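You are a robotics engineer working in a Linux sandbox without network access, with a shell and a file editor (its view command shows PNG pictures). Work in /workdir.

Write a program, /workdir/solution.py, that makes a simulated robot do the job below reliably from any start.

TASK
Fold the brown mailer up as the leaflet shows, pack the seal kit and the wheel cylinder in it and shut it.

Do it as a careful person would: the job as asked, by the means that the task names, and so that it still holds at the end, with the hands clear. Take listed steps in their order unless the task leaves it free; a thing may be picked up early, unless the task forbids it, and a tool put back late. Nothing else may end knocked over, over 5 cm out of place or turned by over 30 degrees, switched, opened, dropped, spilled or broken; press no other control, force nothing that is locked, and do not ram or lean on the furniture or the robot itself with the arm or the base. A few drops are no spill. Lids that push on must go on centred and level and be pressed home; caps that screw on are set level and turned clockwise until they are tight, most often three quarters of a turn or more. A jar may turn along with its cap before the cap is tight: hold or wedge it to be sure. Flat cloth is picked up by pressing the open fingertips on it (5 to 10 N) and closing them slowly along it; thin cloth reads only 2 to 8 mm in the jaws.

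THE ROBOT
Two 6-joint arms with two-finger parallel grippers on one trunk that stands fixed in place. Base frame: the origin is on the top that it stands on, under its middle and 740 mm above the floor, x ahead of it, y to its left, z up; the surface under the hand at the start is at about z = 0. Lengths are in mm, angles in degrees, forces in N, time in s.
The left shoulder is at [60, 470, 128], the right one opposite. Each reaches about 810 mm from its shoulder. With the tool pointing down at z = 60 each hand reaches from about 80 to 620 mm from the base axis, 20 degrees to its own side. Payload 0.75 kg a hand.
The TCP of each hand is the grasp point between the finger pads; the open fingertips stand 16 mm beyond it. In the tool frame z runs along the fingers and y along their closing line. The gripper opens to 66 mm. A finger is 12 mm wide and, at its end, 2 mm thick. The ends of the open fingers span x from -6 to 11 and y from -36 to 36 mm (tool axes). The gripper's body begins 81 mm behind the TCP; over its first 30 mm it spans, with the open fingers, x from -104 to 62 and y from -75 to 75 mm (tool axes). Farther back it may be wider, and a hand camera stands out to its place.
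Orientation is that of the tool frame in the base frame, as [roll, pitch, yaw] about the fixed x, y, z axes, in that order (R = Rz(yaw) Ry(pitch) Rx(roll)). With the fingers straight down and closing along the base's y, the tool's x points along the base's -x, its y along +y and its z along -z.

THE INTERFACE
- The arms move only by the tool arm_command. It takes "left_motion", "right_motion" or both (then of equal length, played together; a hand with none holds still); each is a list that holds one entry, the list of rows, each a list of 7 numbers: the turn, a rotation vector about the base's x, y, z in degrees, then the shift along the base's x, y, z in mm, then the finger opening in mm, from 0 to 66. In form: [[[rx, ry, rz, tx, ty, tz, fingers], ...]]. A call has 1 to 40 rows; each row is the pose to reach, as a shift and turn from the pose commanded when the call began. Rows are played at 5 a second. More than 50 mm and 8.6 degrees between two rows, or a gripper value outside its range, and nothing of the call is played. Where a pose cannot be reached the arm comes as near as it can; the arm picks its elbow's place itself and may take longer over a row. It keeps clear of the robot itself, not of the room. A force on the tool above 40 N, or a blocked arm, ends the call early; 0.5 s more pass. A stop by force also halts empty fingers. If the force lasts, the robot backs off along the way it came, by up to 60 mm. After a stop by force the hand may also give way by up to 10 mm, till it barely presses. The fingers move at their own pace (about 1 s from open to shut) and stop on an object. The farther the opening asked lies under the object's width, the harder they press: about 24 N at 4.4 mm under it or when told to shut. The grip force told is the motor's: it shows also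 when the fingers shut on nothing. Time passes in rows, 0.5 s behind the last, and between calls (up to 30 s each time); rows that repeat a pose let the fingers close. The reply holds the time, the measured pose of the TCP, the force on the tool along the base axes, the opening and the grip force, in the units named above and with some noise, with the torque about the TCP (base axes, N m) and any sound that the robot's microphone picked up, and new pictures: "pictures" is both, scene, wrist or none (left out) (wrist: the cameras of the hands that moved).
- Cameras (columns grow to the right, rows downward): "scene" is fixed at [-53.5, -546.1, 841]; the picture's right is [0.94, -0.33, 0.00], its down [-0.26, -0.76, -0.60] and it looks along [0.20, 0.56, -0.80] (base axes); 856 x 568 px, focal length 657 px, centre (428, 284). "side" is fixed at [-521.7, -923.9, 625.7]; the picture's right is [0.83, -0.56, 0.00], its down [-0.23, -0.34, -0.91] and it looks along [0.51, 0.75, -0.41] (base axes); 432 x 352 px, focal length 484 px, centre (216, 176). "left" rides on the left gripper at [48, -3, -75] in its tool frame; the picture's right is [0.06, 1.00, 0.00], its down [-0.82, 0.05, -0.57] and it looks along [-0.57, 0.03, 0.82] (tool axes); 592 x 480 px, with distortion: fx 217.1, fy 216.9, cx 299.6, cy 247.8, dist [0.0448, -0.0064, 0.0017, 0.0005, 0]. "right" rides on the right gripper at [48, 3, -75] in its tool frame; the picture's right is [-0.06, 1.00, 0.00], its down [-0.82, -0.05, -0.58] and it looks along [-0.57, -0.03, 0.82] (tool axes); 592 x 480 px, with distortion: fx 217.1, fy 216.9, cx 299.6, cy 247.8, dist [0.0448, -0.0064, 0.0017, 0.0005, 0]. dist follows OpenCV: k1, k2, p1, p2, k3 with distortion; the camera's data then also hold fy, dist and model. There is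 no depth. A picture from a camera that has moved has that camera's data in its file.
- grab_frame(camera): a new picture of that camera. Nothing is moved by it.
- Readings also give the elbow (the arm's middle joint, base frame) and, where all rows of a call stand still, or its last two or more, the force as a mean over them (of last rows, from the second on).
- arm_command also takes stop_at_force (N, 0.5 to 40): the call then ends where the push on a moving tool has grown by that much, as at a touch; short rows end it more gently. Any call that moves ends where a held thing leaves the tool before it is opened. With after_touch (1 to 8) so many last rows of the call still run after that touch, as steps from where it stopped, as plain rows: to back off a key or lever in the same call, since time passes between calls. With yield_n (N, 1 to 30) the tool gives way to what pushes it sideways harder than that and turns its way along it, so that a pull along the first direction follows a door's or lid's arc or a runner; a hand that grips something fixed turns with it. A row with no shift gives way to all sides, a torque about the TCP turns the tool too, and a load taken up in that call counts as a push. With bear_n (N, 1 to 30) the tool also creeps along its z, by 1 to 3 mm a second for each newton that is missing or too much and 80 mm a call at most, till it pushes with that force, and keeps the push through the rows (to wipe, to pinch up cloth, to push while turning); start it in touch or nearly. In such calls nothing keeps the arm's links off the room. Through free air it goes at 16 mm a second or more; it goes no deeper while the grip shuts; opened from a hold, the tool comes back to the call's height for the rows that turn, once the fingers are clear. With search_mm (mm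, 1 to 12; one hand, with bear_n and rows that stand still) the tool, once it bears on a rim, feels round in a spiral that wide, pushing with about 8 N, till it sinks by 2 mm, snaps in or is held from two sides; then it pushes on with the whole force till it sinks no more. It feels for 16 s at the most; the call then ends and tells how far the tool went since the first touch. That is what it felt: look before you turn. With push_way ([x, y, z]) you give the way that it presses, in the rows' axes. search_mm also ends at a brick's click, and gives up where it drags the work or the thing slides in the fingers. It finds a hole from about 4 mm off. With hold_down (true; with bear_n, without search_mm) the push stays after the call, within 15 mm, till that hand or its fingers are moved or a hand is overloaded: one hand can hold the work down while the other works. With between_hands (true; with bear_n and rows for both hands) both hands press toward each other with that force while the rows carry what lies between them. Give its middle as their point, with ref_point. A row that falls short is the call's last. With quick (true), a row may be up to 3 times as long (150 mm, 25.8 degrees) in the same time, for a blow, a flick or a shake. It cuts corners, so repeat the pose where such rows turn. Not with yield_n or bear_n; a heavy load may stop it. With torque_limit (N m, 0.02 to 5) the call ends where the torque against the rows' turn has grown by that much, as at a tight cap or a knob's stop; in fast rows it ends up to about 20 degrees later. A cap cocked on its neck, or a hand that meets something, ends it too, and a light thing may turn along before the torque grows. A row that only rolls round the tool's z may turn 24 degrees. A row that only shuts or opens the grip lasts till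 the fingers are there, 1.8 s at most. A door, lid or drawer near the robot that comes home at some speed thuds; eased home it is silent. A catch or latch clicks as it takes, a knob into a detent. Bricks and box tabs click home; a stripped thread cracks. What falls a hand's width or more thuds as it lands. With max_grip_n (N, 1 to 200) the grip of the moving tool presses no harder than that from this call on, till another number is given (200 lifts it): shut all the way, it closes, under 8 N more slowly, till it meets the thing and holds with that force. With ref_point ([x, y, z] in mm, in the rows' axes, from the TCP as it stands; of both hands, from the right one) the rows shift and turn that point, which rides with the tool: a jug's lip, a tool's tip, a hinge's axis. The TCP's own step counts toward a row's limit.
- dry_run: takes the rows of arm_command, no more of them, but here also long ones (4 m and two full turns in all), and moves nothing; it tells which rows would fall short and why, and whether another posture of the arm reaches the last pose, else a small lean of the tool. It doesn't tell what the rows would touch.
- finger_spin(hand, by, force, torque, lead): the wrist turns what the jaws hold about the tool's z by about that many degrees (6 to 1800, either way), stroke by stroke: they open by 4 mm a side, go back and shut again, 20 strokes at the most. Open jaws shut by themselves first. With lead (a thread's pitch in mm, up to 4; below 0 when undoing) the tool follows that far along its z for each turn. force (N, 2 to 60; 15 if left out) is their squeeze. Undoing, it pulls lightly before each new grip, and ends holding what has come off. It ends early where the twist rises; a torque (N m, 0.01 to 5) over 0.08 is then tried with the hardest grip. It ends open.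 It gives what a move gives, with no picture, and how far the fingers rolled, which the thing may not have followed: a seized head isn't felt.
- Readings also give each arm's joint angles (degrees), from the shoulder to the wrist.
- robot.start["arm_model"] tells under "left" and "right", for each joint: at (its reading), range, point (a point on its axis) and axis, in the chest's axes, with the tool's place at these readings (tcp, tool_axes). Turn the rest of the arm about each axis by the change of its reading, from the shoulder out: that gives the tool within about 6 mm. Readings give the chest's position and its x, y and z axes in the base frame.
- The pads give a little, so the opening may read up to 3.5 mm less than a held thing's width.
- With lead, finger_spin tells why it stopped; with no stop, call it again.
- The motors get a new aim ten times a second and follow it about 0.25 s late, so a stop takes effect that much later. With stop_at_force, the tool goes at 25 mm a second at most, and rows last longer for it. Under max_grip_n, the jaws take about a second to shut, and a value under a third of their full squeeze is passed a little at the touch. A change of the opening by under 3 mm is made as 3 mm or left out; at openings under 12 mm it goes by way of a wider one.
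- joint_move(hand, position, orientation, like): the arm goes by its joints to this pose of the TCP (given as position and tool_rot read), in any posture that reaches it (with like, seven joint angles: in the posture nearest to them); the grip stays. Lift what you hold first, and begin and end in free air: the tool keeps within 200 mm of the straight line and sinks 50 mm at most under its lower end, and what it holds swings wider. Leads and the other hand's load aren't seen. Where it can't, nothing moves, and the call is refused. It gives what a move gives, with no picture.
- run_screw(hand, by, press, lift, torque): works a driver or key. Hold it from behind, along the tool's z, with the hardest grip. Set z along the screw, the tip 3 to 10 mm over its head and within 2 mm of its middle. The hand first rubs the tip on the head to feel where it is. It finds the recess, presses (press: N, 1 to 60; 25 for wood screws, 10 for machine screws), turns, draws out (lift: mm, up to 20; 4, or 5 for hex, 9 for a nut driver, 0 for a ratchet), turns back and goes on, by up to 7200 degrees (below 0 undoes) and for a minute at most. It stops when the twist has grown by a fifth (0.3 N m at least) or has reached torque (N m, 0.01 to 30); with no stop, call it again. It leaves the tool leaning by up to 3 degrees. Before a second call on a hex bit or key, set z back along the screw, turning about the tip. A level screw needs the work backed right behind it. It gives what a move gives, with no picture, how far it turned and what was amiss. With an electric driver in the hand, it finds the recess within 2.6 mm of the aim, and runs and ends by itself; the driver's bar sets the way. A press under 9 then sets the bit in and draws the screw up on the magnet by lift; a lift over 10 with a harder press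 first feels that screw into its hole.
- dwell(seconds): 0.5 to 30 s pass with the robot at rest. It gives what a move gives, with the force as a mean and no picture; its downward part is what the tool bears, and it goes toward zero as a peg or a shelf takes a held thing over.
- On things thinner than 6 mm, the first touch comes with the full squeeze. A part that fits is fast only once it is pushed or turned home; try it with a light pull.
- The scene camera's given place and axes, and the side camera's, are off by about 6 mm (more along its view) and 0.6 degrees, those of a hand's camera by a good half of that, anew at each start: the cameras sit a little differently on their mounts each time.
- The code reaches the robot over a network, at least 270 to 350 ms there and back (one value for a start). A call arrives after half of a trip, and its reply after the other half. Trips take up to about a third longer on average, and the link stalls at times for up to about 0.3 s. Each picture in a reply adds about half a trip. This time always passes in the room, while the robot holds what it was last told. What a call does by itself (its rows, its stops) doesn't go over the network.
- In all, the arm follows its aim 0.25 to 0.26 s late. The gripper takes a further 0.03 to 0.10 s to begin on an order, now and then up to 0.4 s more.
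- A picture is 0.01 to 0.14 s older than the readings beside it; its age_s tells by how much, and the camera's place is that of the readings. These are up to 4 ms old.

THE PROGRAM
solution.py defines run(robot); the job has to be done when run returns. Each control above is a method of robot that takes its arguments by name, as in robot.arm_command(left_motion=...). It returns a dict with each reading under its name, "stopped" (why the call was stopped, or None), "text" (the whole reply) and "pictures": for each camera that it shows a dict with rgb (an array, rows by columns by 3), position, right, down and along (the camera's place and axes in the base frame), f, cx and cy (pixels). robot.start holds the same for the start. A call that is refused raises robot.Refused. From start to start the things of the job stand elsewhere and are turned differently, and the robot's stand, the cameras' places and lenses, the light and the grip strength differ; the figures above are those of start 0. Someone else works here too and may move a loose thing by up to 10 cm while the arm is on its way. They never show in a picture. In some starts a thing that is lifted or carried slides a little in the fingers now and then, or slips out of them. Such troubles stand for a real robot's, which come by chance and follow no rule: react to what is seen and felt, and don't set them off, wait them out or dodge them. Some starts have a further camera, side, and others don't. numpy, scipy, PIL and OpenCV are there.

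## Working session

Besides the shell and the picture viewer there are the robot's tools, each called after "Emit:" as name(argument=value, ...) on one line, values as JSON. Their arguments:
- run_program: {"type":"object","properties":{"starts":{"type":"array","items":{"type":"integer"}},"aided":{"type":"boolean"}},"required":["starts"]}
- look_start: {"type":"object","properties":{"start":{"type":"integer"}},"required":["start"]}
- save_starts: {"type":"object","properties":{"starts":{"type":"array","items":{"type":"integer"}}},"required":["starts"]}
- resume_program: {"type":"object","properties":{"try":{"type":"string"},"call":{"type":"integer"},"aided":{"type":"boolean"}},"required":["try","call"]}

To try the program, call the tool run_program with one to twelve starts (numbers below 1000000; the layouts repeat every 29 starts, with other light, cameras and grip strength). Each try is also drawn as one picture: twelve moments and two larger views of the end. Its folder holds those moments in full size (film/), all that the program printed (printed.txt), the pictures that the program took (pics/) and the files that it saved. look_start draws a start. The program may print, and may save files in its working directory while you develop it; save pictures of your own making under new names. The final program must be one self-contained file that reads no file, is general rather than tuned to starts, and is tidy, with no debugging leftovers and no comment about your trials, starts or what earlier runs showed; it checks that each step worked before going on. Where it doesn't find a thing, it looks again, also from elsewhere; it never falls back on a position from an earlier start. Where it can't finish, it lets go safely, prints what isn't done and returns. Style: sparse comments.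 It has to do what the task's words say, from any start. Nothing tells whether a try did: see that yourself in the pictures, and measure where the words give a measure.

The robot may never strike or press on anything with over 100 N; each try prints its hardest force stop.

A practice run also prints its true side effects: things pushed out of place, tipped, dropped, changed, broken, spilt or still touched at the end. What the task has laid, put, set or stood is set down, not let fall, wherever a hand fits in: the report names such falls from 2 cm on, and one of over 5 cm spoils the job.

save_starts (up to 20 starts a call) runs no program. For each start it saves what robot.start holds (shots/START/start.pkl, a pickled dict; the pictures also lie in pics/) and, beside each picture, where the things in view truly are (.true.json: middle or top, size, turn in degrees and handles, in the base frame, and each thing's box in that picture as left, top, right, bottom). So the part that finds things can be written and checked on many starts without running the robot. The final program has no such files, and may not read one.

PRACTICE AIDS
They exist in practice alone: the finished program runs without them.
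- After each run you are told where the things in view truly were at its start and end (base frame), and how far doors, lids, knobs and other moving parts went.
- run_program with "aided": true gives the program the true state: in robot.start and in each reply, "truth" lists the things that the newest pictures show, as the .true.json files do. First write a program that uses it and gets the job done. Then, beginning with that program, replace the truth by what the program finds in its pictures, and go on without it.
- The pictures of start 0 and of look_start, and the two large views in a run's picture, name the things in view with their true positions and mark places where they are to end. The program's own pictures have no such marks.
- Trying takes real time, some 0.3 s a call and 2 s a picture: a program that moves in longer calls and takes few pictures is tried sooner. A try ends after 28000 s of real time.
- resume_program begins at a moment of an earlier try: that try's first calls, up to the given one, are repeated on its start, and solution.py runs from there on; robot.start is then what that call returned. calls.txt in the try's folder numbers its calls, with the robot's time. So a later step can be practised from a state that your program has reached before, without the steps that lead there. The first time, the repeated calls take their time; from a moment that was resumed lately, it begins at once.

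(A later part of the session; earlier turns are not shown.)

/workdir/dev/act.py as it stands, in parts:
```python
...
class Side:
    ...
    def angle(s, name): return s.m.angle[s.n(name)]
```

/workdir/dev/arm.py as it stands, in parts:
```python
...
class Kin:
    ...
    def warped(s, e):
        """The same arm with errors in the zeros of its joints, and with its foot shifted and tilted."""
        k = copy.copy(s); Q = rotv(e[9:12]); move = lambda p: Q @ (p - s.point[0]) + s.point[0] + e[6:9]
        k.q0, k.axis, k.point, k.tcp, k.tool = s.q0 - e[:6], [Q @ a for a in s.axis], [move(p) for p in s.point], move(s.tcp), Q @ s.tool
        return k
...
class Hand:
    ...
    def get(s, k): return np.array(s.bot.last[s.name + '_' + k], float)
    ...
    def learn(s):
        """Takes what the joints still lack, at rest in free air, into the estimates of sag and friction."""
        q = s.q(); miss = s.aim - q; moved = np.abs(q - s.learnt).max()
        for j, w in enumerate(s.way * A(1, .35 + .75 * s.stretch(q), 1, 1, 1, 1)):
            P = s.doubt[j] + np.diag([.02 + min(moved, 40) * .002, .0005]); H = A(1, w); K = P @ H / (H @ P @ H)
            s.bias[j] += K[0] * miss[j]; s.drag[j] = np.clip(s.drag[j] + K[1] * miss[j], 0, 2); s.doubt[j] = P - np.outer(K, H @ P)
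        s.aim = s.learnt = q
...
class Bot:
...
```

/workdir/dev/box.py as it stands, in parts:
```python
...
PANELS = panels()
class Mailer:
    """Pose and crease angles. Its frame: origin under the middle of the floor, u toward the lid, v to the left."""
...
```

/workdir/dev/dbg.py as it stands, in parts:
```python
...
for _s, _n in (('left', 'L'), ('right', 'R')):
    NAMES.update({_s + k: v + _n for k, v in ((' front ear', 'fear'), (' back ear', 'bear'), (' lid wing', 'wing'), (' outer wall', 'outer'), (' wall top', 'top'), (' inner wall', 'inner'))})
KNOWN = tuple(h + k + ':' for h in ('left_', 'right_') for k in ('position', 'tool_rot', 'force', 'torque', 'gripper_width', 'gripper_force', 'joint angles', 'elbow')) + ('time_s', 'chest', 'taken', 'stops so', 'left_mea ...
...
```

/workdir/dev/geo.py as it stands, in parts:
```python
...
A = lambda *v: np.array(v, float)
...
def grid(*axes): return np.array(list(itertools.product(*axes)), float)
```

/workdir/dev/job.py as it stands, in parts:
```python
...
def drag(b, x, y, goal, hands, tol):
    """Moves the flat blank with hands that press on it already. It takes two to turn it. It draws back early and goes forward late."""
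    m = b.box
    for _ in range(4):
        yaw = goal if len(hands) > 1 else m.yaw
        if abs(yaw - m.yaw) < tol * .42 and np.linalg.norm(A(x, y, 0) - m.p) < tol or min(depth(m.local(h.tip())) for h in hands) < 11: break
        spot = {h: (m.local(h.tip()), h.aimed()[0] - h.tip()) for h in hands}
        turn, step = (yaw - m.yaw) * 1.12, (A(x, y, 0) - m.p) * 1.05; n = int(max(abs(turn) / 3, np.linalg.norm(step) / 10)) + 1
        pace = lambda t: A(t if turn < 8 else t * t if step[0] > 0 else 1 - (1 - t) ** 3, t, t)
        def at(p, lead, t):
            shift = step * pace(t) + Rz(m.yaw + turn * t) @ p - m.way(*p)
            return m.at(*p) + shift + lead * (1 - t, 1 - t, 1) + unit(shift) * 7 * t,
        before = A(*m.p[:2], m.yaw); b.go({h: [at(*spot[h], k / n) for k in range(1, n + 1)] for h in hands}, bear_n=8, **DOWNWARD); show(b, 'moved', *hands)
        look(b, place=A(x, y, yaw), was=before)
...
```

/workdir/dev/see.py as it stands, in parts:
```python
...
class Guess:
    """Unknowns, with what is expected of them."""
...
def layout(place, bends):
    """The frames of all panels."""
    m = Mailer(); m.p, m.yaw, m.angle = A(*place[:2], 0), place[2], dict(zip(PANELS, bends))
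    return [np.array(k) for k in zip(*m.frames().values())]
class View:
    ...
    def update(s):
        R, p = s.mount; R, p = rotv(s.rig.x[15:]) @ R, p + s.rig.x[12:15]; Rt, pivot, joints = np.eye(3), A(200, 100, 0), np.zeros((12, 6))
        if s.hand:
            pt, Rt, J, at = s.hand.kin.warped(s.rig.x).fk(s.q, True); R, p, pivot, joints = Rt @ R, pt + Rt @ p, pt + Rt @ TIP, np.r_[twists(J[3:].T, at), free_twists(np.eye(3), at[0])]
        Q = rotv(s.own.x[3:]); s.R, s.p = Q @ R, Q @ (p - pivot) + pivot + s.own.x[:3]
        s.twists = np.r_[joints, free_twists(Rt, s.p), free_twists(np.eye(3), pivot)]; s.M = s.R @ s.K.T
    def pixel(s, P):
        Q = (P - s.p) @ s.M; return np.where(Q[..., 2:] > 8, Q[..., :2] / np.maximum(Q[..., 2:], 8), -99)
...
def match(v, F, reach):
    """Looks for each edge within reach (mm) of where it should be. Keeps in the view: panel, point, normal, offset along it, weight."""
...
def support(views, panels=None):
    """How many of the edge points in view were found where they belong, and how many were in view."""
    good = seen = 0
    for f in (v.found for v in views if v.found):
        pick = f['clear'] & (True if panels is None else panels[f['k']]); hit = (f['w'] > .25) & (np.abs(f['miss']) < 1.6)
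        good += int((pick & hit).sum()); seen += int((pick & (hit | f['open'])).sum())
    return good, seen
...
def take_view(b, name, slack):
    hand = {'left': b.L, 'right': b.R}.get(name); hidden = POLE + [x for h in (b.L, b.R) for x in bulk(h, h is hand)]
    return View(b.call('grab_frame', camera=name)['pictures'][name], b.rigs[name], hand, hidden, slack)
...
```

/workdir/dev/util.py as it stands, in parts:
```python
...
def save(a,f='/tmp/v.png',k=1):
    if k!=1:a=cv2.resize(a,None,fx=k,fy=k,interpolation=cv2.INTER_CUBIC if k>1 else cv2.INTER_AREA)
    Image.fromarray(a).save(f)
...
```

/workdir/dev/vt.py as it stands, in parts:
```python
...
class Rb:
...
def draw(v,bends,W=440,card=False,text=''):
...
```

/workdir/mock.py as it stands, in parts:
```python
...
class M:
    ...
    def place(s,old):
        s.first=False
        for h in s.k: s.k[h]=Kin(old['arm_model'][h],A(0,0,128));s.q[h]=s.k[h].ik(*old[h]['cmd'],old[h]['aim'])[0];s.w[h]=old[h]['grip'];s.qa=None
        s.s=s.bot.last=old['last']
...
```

```bash
cd /workdir; sed -n 195,211p dev/job.py; cat mock.py; cat dev/ed.py; cat l.sh a.sh v.py; ls runs | tail -30
```

```text
        b.go({h: [(p,)] + via[::-1]}, speed=12); look(b, 5, **{name: 87}); over[way] += np.clip((87.5 - m.angle[name]) * way, -4, 4)
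def front_upright(b, s): upright(b, s, 'front')
def back_upright(b, s): upright(b, s, 'back')
def lid_back(b, s):
    """Bends the lid back, out of the hands' way."""
    m, h = b.box, s.work; hold_side(b, s); Q = s.aim(38, 42, 150); k = dict(m.angle); mix = lambda name, to, t: k[s.n(name)] + (to - k[s.n(name)]) * t
    at = lambda t: (s.on('wing', 188, -100, 7, lid=mix('lid', -42, t), wing=mix('wing', -28, t)), Q)
    travel(b, h, (at(-.25)[0] + s.way(0, -10, 0), Q)); b.go({h: [at(t) for t in np.linspace(0, 1, 5)]}, speed=15); peek(b, 'bent', 'scene', lid=-40, wingR=-25)
    b.go({h: [at(t) for t in (.75, .5, .25, 0)] + [(s.at(0, -130, 150),)]}, speed=15); look(b, **s.all(lid=-14, wing=-3))
def curl(a): return dict(outer=a, top=6 + a * .06, inner=10 + a * .2)
def side_up(b, s):
    h = s.work; hold_side(b, s); scoop(b, h, s.n('inner'), (-6, -223 * s.k), 90 * s.k, -90 * s.k); Q = h.aimed()[1]; off = pad(Q, 66); at = lambda a: (s.on('inner', -6, -200, 0, **curl(a)), Q)
    b.go({h: arc(at, s.angle('outer') + 2, 74, 8)}, off=off, speed=15); peek(b, 'up', 'scene', **s.all(**curl(74)))
    b.go({h: arc(at, 74, 25, 8) + [(at(25)[0] + s.way(0, -45, z),) for z in (0, 90)]}, off=off, speed=20); look(b, **s.all(**curl(36)))
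def side_over(b, s):
    """Rolls the side flap over the ears with open jaws and pinches it shut. A flap that has sprung half open again is taken up from where it is."""
    m, h = b.box, s.work; hold_side(b, s); Q = lambda t: rotv(m.way(0, -15, 0)) @ s.aim(90, t, 90); lead = lambda w: finger(Q(0), s.way(0, 1, 0), w); clicks = b.clicks
#!/usr/bin/env python3
"""mock.py START [draw az el tag...]: run solution.py on ideal kinematics; reports reach and clearances per call"""
import sys,os,pickle,json,glob,numpy as np
sys.path.insert(0,'/workdir/dev');import util
s=int(sys.argv[1]);D='/tmp/mock'+os.environ.get('J','');os.makedirs(D,exist_ok=True);os.chdir(D);ARG=sys.argv[2:]
exec(compile(open('/workdir/solution.py').read(),'solution.py','exec'));exec(open('/workdir/dev/chk.py').read())
st=pickle.load(open(f'/workdir/shots/{s}/start.pkl','rb'))
TT=[{t['name']:t for f in glob.glob(f'/workdir/shots/{k}/pics/*.true.json') for t in json.load(open(f))['things']} for k in range(29)];T=TT[s]
ROOM=[];HIT={}
for k,t in enumerate(TT):
    if t is T or not os.environ.get('OWN'):
        for c in([leaflet(t['box leaflet'])] if 'box leaflet' in t else [])+goods(t): c.name=c.name[0]+str(k);ROOM.append((c,I3))
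IMS=[];SUM={}
if os.environ.get('ST'): STATIONS.update(eval('dict(%s)'%os.environ['ST']))
if os.environ.get('STOP'): STOP=os.environ['STOP']
_log=log
def log(*a):
    _log(*a)
    if a[0]=='UNREACHABLE': k=STEP[0]+' UNR'+a[1][0];SUM[k]=min(SUM.get(k,(0,)),(-a[4],'',''))
class M:
    class Refused(Exception):pass
    def __init__(s):
        s.start=dict(st,truth=list(T.values()));s.s={k:v for k,v in s.start.items() if k not in('pictures','text')};s.worst={};s.first=True
        s.k={h:Kin(st['arm_model'][h],A(0,0,128)) for h in('left','right')};s.q={h:s.k[h].q0 for h in s.k};s.hist={h:[] for h in s.k};s.w={h:66 for h in s.k}
    def place(s,old):
        s.first=False
        for h in s.k: s.k[h]=Kin(old['arm_model'][h],A(0,0,128));s.q[h]=s.k[h].ik(*old[h]['cmd'],old[h]['aim'])[0];s.w[h]=old[h]['grip'];s.qa=None
        s.s=s.bot.last=old['last']
    def parts(s):
        return {h:hand_parts(s.k[h],s.q[h]-H.lead(s.q[h]),s.w[h]) for h,H in(('left',s.bot.L),('right',s.bot.R))}
    def note(s,k,d):
        if d[0]<s.worst.get(k,(99,))[0]: s.worst[k]=d
    def check(s,moved):
        P=s.parts();s.note('hh',near(P['left'],P['right']))
        import inspect
        if any(f.function=='travel' for f in inspect.stack(0)):
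            for h in moved: s.note(h[0]+'way',near(P[h],box_parts(s.bot.box)))
        for h in moved:
            X=[x for x in P[h] if x[0].name!='tip'];s.note(h[0]+'wp',(abs(s.q[h][4])-10,'',''));s.note(h[0]+'fix',near(P[h],[(c,I3) for c in FIX+ARMBASE]));s.note(h[0]+'low',lowest([x for x in X if x[0].name!='finger']))
            for r in ROOM:
                d=near(X[2:],[r],25)[0]
                if d<6 and STEP[0]!='pack': D=HIT.setdefault(STEP[0]+' '+h[0],{});D[r[0].name]=min(D.get(r[0].name,99),round(d))
    def expect(s,b,tag,e):
        m=b.box
        if s.first: t=T['brown mailer'];m.p,m.yaw=A(*t['centre'][:2],0),t['yaw']+90;s.first=False
        if 'pose' in e: x,y,m.yaw=e.pop('pose');m.p=A(x,y,0)
        m.angle.update(e);P=s.parts();B=box_parts(m)
        for h in P: s.note(h[0]+'box',near([x for x in P[h] if x[0].name!='tip'],[x for x in B if x[0].name!='base']))
        if os.environ.get('SUM'):
            for k,d in s.worst.items():
                if k[1:] not in('box',) and d[0]<dict(h=22,fix=20,wp=8,way=6,low=8,room=10)[k[1:]]: SUM[tag.split(':')[0]+' '+k]=min(SUM.get(tag.split(':')[0]+' '+k,(99,)),d)
            s.worst={};return
        print(tag,*([s.q[h][3:].round() for h in s.q] if os.environ.get('Q') else []),' '.join('%s:%.0f(%s/%s)'%(k,*d) for k,d in s.worst.items() if d[0]<(25 if k=='hh' or 'fix' in k else 1 if d[1]=='finger' else 12)));s.worst={}
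        if ARG and any(a in tag for a in ARG[3:]):
            for az in ARG[1].split(','):
                im=draw([((235,190,130),B),((120,150,255),P['left']),((120,230,140),P['right']),((200,200,200),[(c,I3) for c in FIX])],m.yaw+float(az),float(ARG[2]),m.at(20,0,80),520);cv2.putText(im,tag,(3,14),0,.5,(255,0,0));IMS.append(im)
    def arm_command(s,**a):
        hs=[h for h in s.k if h+'_motion' in a];P0={h:s.k[h].fk(s.q[h]) for h in hs};PP=dict(P0)
        for i in range(len(a[hs[0]+'_motion'][0])):
            big=0
            for h in hs:
                r=a[h+'_motion'][0][i];p,R=P0[h][0]+r[3:6],rotv(r[:3])@P0[h][1];pp,RR=PP[h];PP[h]=p,R;big+=np.linalg.norm(p-pp)+np.linalg.norm(logr(R@RR.T))
                assert np.linalg.norm(p-pp)<50 and np.linalg.norm(logr(R@RR.T))<8.6,('row too long',h,p-pp,logr(R@RR.T))
                s.q[h],e=s.k[h].ik(p,R,s.q[h]);s.hist[h].append(s.q[h]);s.w[h]=59 if r[6]==45 else r[6]
            if big>3: s.check(hs)
        s.s=dict(s.s,stopped=None,text='click')
        for h in hs:
            q=np.zeros(7);q[JOINTS]=qa=s.q[h]-getattr(s.bot,h[0].upper()).lead(s.q[h]);p,R=s.k[h].fk(qa)
            s.s.update({h+'_position':p,h+'_tool_rot':Rot.from_matrix(R).as_euler('xyz',degrees=True),h+'_joint angles':q,h+'_gripper_width':s.w[h]})
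        return s.s
    def dwell(s,**a): return s.s
    def joint_move(s,hand,position,orientation):
        s.q[hand]=s.k[hand].ik(A(*position),rpy(orientation),s.q[hand])[0];return s.arm_command(**{hand+"_motion":[[[0,0,0,0,0,0,s.w[hand]]]]})
    def grab_frame(s,camera): return dict(truth=s.start['truth'],pictures={})
m=M()
try: run(m);print('mock ok')
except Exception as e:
    import traceback;tb=traceback.extract_tb(e.__traceback__);L=open('/workdir/solution.py').read().split('\n');print('FAIL',repr(e),[(t.name,t.lineno,L[t.lineno-1].strip()[:90] if 'solution' in t.filename else '') for t in tb[3:6]])
print('; '.join('%s %.0f%s'%(k,d[0],'(%s/%s)'%d[1:] if d[1] else '') for k,d in SUM.items()))
print('; '.join(k+' '+','.join('%s:%d'%x for x in D.items()) for k,D in HIT.items()))
for h,v in m.hist.items():
    if len(v)>1:print(h,np.min(v,0).round(),np.max(v,0).round(),'maxstep',np.abs(np.diff(v,axis=0)).max(0).round())
if IMS: util.save(util.grid(IMS,min(4,len(IMS))))
"""tiny edit helper: from ed import *; f('dev/job.py'); rep(a,b); cut(start,end,new); done()"""
S={};cur=[None]
def f(p):
    cur[0]='/workdir/'+p
    if cur[0] not in S: S[cur[0]]=open(cur[0]).read()
def rep(a,b,all=False):
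    s=S[cur[0]];assert a in s,'missing: '+a
    assert all or s.count(a)==1,'ambiguous: '+a
    S[cur[0]]=s.replace(a,b)
def cut(a,z,new):
    """replace from the start of a up to (not including) z"""
    s=S[cur[0]];i=s.index(a);j=s.index(z,i+1) if z else len(s);S[cur[0]]=s[:i]+new+s[j:]
def add(new): S[cur[0]]+=new
def done():
    for p,s in S.items(): open(p,'w').write(s)
#!/bin/bash
# l.sh [start or run pattern] [first step] [last step]
d=$(ls -td /workdir/runs/*${1}/ | head -1); awk -v a="== $2" -v z="== $3" 'BEGIN{p=(a=="== ")} $0==a{p=1} /^==/{if(q)exit; if($0==z)q=1} p' ${d}log.txt
#!/bin/bash
# a.sh RUN FIRST LAST [regex]: short form of a log: events, and the angles that changed
./l.sh "$1" "$2" "$3" | grep -E " t [0-9]|==|>>|FAIL|BLOCK|NOT MET|UNREA|REFUS|WRONG|${4:-zzzz}" | python3 -c "
import sys,re
A={};P=None
for l in sys.stdin:
    l=l.rstrip();k=re.match(r'(\d+) (\S+) t [\d.]+ (\(.*?\)|None) ?(.*)',l)
    if l.startswith('=='): print('\n'+l[3:],end=': ');continue
    if not k: print('{'+re.sub(r' +',' ',l).replace('the force on the tool passed its limit at ','').replace('stopped in row ','row').replace('[ ','[').strip()[:130]+'}',end=' ');continue
    n=dict(x.split('=') for x in k[4].split());p=re.findall(r'-?\d+(?=\.0)|\d+(?=\)$)',k[3]);p=','.join(p[:2]+p[3:4]+[x for x in p[4:] if x!='0'])
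    o=(('('+p+') ' if p!=P else '')+' '.join(a+'='+v for a,v in n.items() if abs(int(v)-A.get(a,0))>1)).strip();P=p
    if o: print(k[1]+('' if k[2]=='look' else k[2]),o,end='; ')
    A.update({a:int(v) for a,v in n.items() if abs(int(v)-A.get(a,0))>1})
print()"
#!/usr/bin/env python3
"""v.py [run] pattern... : montage of saved pkl pictures of a run (default newest)"""
import sys,os; sys.path.insert(0,'/workdir/dev')
from util import *
a=sys.argv[1:]
runs=sorted(glob.glob('/workdir/runs/*'),key=os.path.getmtime)
run=runs[-1]
if a and a[0].startswith('@'): run=sorted(glob.glob('/workdir/runs/'+a.pop(0)[1:]+'*'))[0]
W=420;n=3
while a and a[0][:2] in('w=','n='):
    k=a.pop(0)
    if k[0]=='w':W=int(k[2:])
    else:n=int(k[2:])
fs=[f for p in a for f in sorted(glob.glob(f'{run}/*{p}*.pkl')) if 'state_' not in f]
ims=[]
for f in fs:
    r,last=pickle.load(open(f,'rb'))
    for k,c in r['pictures'].items():
        im=c['rgb']
        if k in('scene','side'):
            m=[t for t in r.get('truth') or [] if t['name']=='brown mailer']
            ctr=np.array(m[0]['centre'] if m else [200,100,0.])+[20,0,50]
            q=proj(c,[ctr])[0];s=230*c['f']/np.linalg.norm(ctr-c['position'])
            M=np.array([[W/2/s,0,W/2-q[0]*W/2/s],[0,W/2/s,W*.405-q[1]*W/2/s]])
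            im=cv2.warpAffine(im,M,(W,int(W*.81)),flags=cv2.INTER_CUBIC)
        else: im=cv2.resize(im[::-1,::-1],(W,int(W*.81)),interpolation=cv2.INTER_AREA)
        im=np.ascontiguousarray(im);cv2.putText(im,os.path.basename(f)[:-4],(3,14),0,.5,(255,0,0),1);ims.append(im)
save(grid(ims,min(n,len(ims))))
072_start0
073_start0
074_start0
075_start0
076_start10
076_start14
076_start21
076_start6
077_start10
077_start29
078_start11
078_start14
078_start2
078_start21
078_start22
078_start6
079_start18
079_start24
079_start3
079_start40
079_start43
079_start51
079_start58
079_start7
080_start1
080_start3
080_start40
080_start51
080_start58
080_start7
```

```bash
cd /workdir; grep -n "def sweep" -A 19 dev/job.py; cat dev/util.py; ls runs/080_start58 | head -150 | tr '\n' ' '; ls runs/07[89]*/*look_scene.pkl runs/080*/*look_scene.pkl | wc -l; du -sh runs; df -h /workdir | tail -1
```

```text
167:def sweep(b, s, name, e, stance, more=()):
168-    """Sweeps an ear round from the side with the inner face of one finger, low down, so that its wall does not lean."""
169-    h = s.work; hold_ears(b, s)
170-    def at(a, r, z, w):
171-        Q = stance(a); side = finger(Q, s.way(e, 0, 0), w) - TIP
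172-        return s.at(e * (51.5 - r * np.sin(np.radians(a))), -88 - r * np.cos(np.radians(a)), z) - Q @ side, Q, w
173-    p, Q, _ = at(-68, 45, 17, 60); travel(b, h, (p + s.way(-15 * e, -70, 50), Q), (p + s.way(0, -40, 8), Q), grip=60); b.go({h: [(p,)]}, speed=12); peek(b, 'ready')
174-    way = [at(*k) for k in ((-50, 26, 17, 60), (-20, 24, 17, 60), (5, 26, 17, 44), (25, 30, 19, 28), (42, 33, 21, 28), (58, 34, 23, 28), (74, 34, 25, 28), (90, 34, 27, 28), *more)]
175-    follow(b, h, way, tries=1, most=10); peek(b, 'ear', 'scene', **{s.n(name): 145 if more else 90})
176-    b.go({h: way[:6:-1] + ([(s.at(-22, -102, 30),), (s.at(-25, -130, 90),)] if more else [(s.at(15 * e, -125, 27),), (s.at(10 * e, -170, 70),)])}, speed=20); look(b, **(s.all(fear=85, front=80 if s.k > 0 else 88) if more else s.all(bear=48)))
177-def ear_b1(b, s): sweep(b, s, 'bear', 1, lambda a: s.aim(85, 53, 0))
178-def ear_b2(b, s):
179-    m, h = b.box, s.work; hold_ears(b, s); lean = 80 if s.k > 0 else 90; m.angle['back'] = lean; R0, R1 = ((34, 40, 155), (41, 45, 155)) if s.k > 0 else [(26, 35, 147)] * 2
180-    at = s.face('bear', 82.5, -121, blend(s, -35, 145, R0, R1), top=26); a0 = s.angle('bear') - 15; p, Q = at(a0)
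181-    travel(b, h, (p + s.way(-15, -60, 25), Q), (p + s.way(-10, -28, 0), Q)); b.go({h: [(p,)]}, speed=15); peek(b, 'ready')
182-    follow(b, h, arc(at, a0, 168, 16), tries=1, most=10); peek(b, 'over', 'scene', **s.all(bear=163))
183-    b.go({h: arc(at, 168, 60, 14) + [(s.at(10, -150, 50),)]}); look(b, **s.all(bear=87, back=lean))
184-def ear_f(b, s): sweep(b, s, 'fear', -1, blend(s, 90, 150, (78, 50, -8), (91, 48, -8)), [(102, 34, 29, 0), (116, 35, 31, 0), (128, 35, 33, 0), (140, 36, 33, 0), (152, 36, 33, 0), (164, 36, 33, 0), (176, 36, 33, 0)])
185-def upright(b, s, name):
186-    """Nudges the front or back wall to just short of upright, where the side wall fits over its ear."""
import pickle, numpy as np, cv2, json, glob
from PIL import Image
from scipy.spatial.transform import Rotation as Rot
np.set_printoptions(precision=1, suppress=True, linewidth=200)
def camK(c):
    K=np.array([[c['f'],0,c['cx']],[0,c.get('fy',c['f']),c['cy']],[0,0,1.]]);return K,np.array(c.get('dist',[0]*5),float)
def camRt(c):
    R=np.array([c['right'],c['down'],c['along']],float);U,_,V=np.linalg.svd(R);return U@V,np.array(c['position'],float)
def proj(c,P,R=None,p=None):
    K,d=camK(c)
    if R is None:R,p=camRt(c)
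    return cv2.projectPoints(((np.asarray(P,float)-p)@R.T).reshape(-1,1,3),np.zeros(3),np.zeros(3),K,d)[0].reshape(-1,2)
def save(a,f='/tmp/v.png',k=1):
    if k!=1:a=cv2.resize(a,None,fx=k,fy=k,interpolation=cv2.INTER_CUBIC if k>1 else cv2.INTER_AREA)
    Image.fromarray(a).save(f)
def grid(ims,n):
    ims=list(ims)
    h=max(i.shape[0] for i in ims);w=max(i.shape[1] for i in ims)
    ims=[np.pad(i,((0,h-i.shape[0]),(0,w-i.shape[1]),(0,0))) for i in ims]
    while len(ims)%n: ims.append(ims[0]*0)
    return np.vstack([np.hstack(ims[i:i+n]) for i in range(0,len(ims),n)])
001_tour_scene.pkl 003_tour_left.pkl 004_tour_right.pkl 006_tour_left.pkl 007_tour_right.pkl 009_tour_left.pkl 010_tour_right.pkl 012_tour_left.pkl 013_tour_right.pkl 015_tour_left.pkl 016_tour_right.pkl 018_tour_left.pkl 019_tour_right.pkl 020_tour_scene.pkl 022_look_scene.pkl 023_look_left.pkl 024_look_right.pkl 030_look_scene.pkl 031_look_left.pkl 032_look_right.pkl 034_look_scene.pkl 035_look_left.pkl 036_look_right.pkl 040_look_scene.pkl 041_look_left.pkl 042_look_right.pkl 045_look_scene.pkl 046_look_left.pkl 047_look_right.pkl 061_look_scene.pkl 062_look_left.pkl 063_look_right.pkl 065_look_scene.pkl 066_look_left.pkl 067_look_right.pkl 079_look_scene.pkl 080_look_left.pkl 081_look_right.pkl 083_look_scene.pkl 084_look_left.pkl 085_look_right.pkl 098_look_scene.pkl 099_look_left.pkl 100_look_right.pkl 106_look_scene.pkl 107_look_left.pkl 108_look_right.pkl 115_up_scene.pkl 117_look_scene.pkl 118_look_left.pkl 119_look_right.pkl 122_under_scene.pkl 124_up_scene.pkl 126_down_scene.pkl 142_look_scene.pkl 143_look_left.pkl 144_look_right.pkl 150_look_scene.pkl 151_look_left.pkl 152_look_right.pkl 161_look_scene.pkl 162_look_left.pkl 163_look_right.pkl 170_look_scene.pkl 171_look_left.pkl 172_look_right.pkl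 188_up_scene.pkl 190_look_scene.pkl 191_look_left.pkl 192_look_right.pkl 214_look_scene.pkl 215_look_left.pkl 216_look_right.pkl 222_look_scene.pkl 223_look_left.pkl 224_look_right.pkl 233_look_scene.pkl 234_look_left.pkl 235_look_right.pkl 242_look_scene.pkl 243_look_left.pkl 244_look_right.pkl 258_look_scene.pkl 259_look_left.pkl 260_look_right.pkl 274_look_scene.pkl 275_look_left.pkl 276_look_right.pkl 297_look_scene.pkl 298_look_left.pkl 299_look_right.pkl 306_look_scene.pkl 307_look_left.pkl 308_look_right.pkl 316_up_scene.pkl 318_look_scene.pkl 319_look_left.pkl 320_look_right.pkl 328_look_scene.pkl 329_look_left.pkl 330_look_right.pkl 337_look_scene.pkl 338_look_left.pkl 339_look_right.pkl 348_look_scene.pkl 349_look_left.pkl 350_look_right.pkl 355_look_scene.pkl 356_look_left.pkl 357_look_right.pkl 366_pinch_right.pkl 372_look_scene.pkl 373_look_left.pkl 374_look_right.pkl 378_look_scene.pkl 379_look_left.pkl 380_look_right.pkl 385_look_scene.pkl 386_look_left.pkl 387_look_right.pkl 395_look_scene.pkl 396_look_left.pkl 397_look_right.pkl 401_look_scene.pkl 402_look_left.pkl 403_look_right.pkl 414_look_scene.pkl 415_look_left.pkl 416_look_right.pkl 424_look_scene.pkl 425_look_left.pkl 426_look_right.pkl 439_look_scene.pkl 440_look_left.pkl 441_look_right.pkl 455_look_scene.pkl 456_look_left.pkl 457_look_right.pkl 477_look_scene.pkl 478_look_left.pkl 479_look_right.pkl 487_up_scene.pkl 489_look_scene.pkl 490_look_left.pkl 491_look_right.pkl 496_look_scene.pkl 497_look_left.pkl 498_look_right.pkl 507_pinch_left.pkl 513_look_scene.pkl 808
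7.8G	runs
/dev/vda        252G  9.4G   72G  12% /
```

```bash
cd /workdir
cat > dev/tl.py <<'E'
"""offline looks: load(run) -> list of dict(tag, step, n, pics, last, prior, args, truth)"""
from vt import *
NAMES = {'front wall': 'front', 'back wall': 'back', 'lid': 'lid', 'tuck flap': 'tuck'}
for _s, _n in (('left', 'L'), ('right', 'R')):
    NAMES.update({_s + k: v + _n for k, v in ((' front ear', 'fear'), (' back ear', 'bear'), (' lid wing', 'wing'), (' outer wall', 'outer'), (' wall top', 'top'), (' inner wall', 'inner'))})
def truths(r): return {NAMES.get(k, k): x for x in r.get('truth') or [] for k in [x['name'].replace('brown mailer ', '')]}
def looks(run):
    d=glob.glob('/workdir/runs/'+run)[0]; st=pickle.load(open(d+'/state_start.pkl','rb'))
    fs=sorted(glob.glob(d+'/*_look_scene.pkl'),key=lambda f:int(os.path.basename(f).split('_')[0]))
    return st,fs
def load(f,st):
    d=os.path.dirname(f); n=int(os.path.basename(f).split('_')[0]); L=dict(n=n,pics={},T={})
    for k,c in enumerate(('scene','left','right')):
        r,last=pickle.load(open('%s/%03d_look_%s.pkl'%(d,n+k,c),'rb')); L['pics'][c]=r['pictures'][c]; L['T'].update(truths(r))
    last.pop('pictures',None); L.update(last=last,step=last['step'],prior=last['box'],args=dict(last.get('args',{})))
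    b=Bot(Rb(dict(last,arm_model=st['arm_model']))); b.rigs={k:Guess(x,1e-3) for k,x in st['rigs'].items()}; L['b']=b
    for h in b.hands: h.real=h.kin.warped(b.rigs[h.name].x)
    m=L['true']=Mailer(); vars(m).update(copy.deepcopy(L['prior'])); t=L['T'].get('brown mailer')
    if t: m.p,m.yaw=A(*t['centre'][:2],0),m.yaw+(t['yaw']+90-m.yaw+180)%360-180
    m.angle.update({k:v for k,v in L['args'].items() if k in PANELS}); m.angle.update({k:L['T'][k]['now'] for k in PANELS if 'now' in L['T'].get(k,{})})
    b.call=lambda name,camera: dict(pictures={camera:L['pics'][camera]})
    return L
E
cat > dev/x3.py <<'E'
from tl import *
st,fs=looks(sys.argv[1]); ims=[]
for i in map(int,sys.argv[2:]):
    L=load(fs[i],st); m=L['true']; place=Guess(A(*m.p[:2],m.yaw),1); bends=Guess([m.angle[k] for k in PANELS],1)
    for c in ('scene','left','right'):
        v=take_view(L['b'],c,(1,.3)); v.place=place; F=layout(place.x,bends.x); v.learn(F); match(v,F,4)
        if v.found: 
            f=v.found; P=np.einsum('nij,nj->ni',F[0][f['k']],f['at'])+F[1][f['k']]; f['miss']=(f['goal']-(v.pixel(P)*f['n']).sum(1))/f['scale']
        ims.append(draw(v,bends,W=500,text='%d %s %s'%(i,L['step'],support([v]))))
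util.save(util.grid(ims,3))
E
cd dev; python3 - <<'E'
from tl import *
st,fs=looks('080_start58')
print(' '.join('%d:%s'%(i,pickle.load(open(f,'rb'))[1]['step']) for i,f in enumerate(fs)))
E
python3 x3.py 080_start58 11 20 27
```

```text
0:turn1 1:turn1 2:turn1 3:turn1 4:flips 5:flips 6:flips 7:flips 8:flips 9:flips 10:back_up 11:back_up 12:back_over 13:turn2 14:turn2 15:front_up 16:front_up 17:front_over 18:hold_left 19:hold_left 20:ear_b1R 21:ear_b1R 22:ear_b2R 23:ear_fR 24:side_upR 25:side_upR 26:front_uprightR 27:back_uprightR 28:back_uprightR 29:side_overR 30:side_overR 31:lid_backR 32:cross 33:cross 34:flip_left 35:flip_left 36:hold_right 37:ear_b1L 38:ear_b2L 39:ear_fL 40:side_upL 41:side_overL 42:side_overL 43:leave 44:pack 45:pack 46:pack 47:pack 48:wingR 49:wingR 50:wingR 51:wingL 52:wingL 53:wingL 54:tuck_down 55:tuck_down 56:close
```

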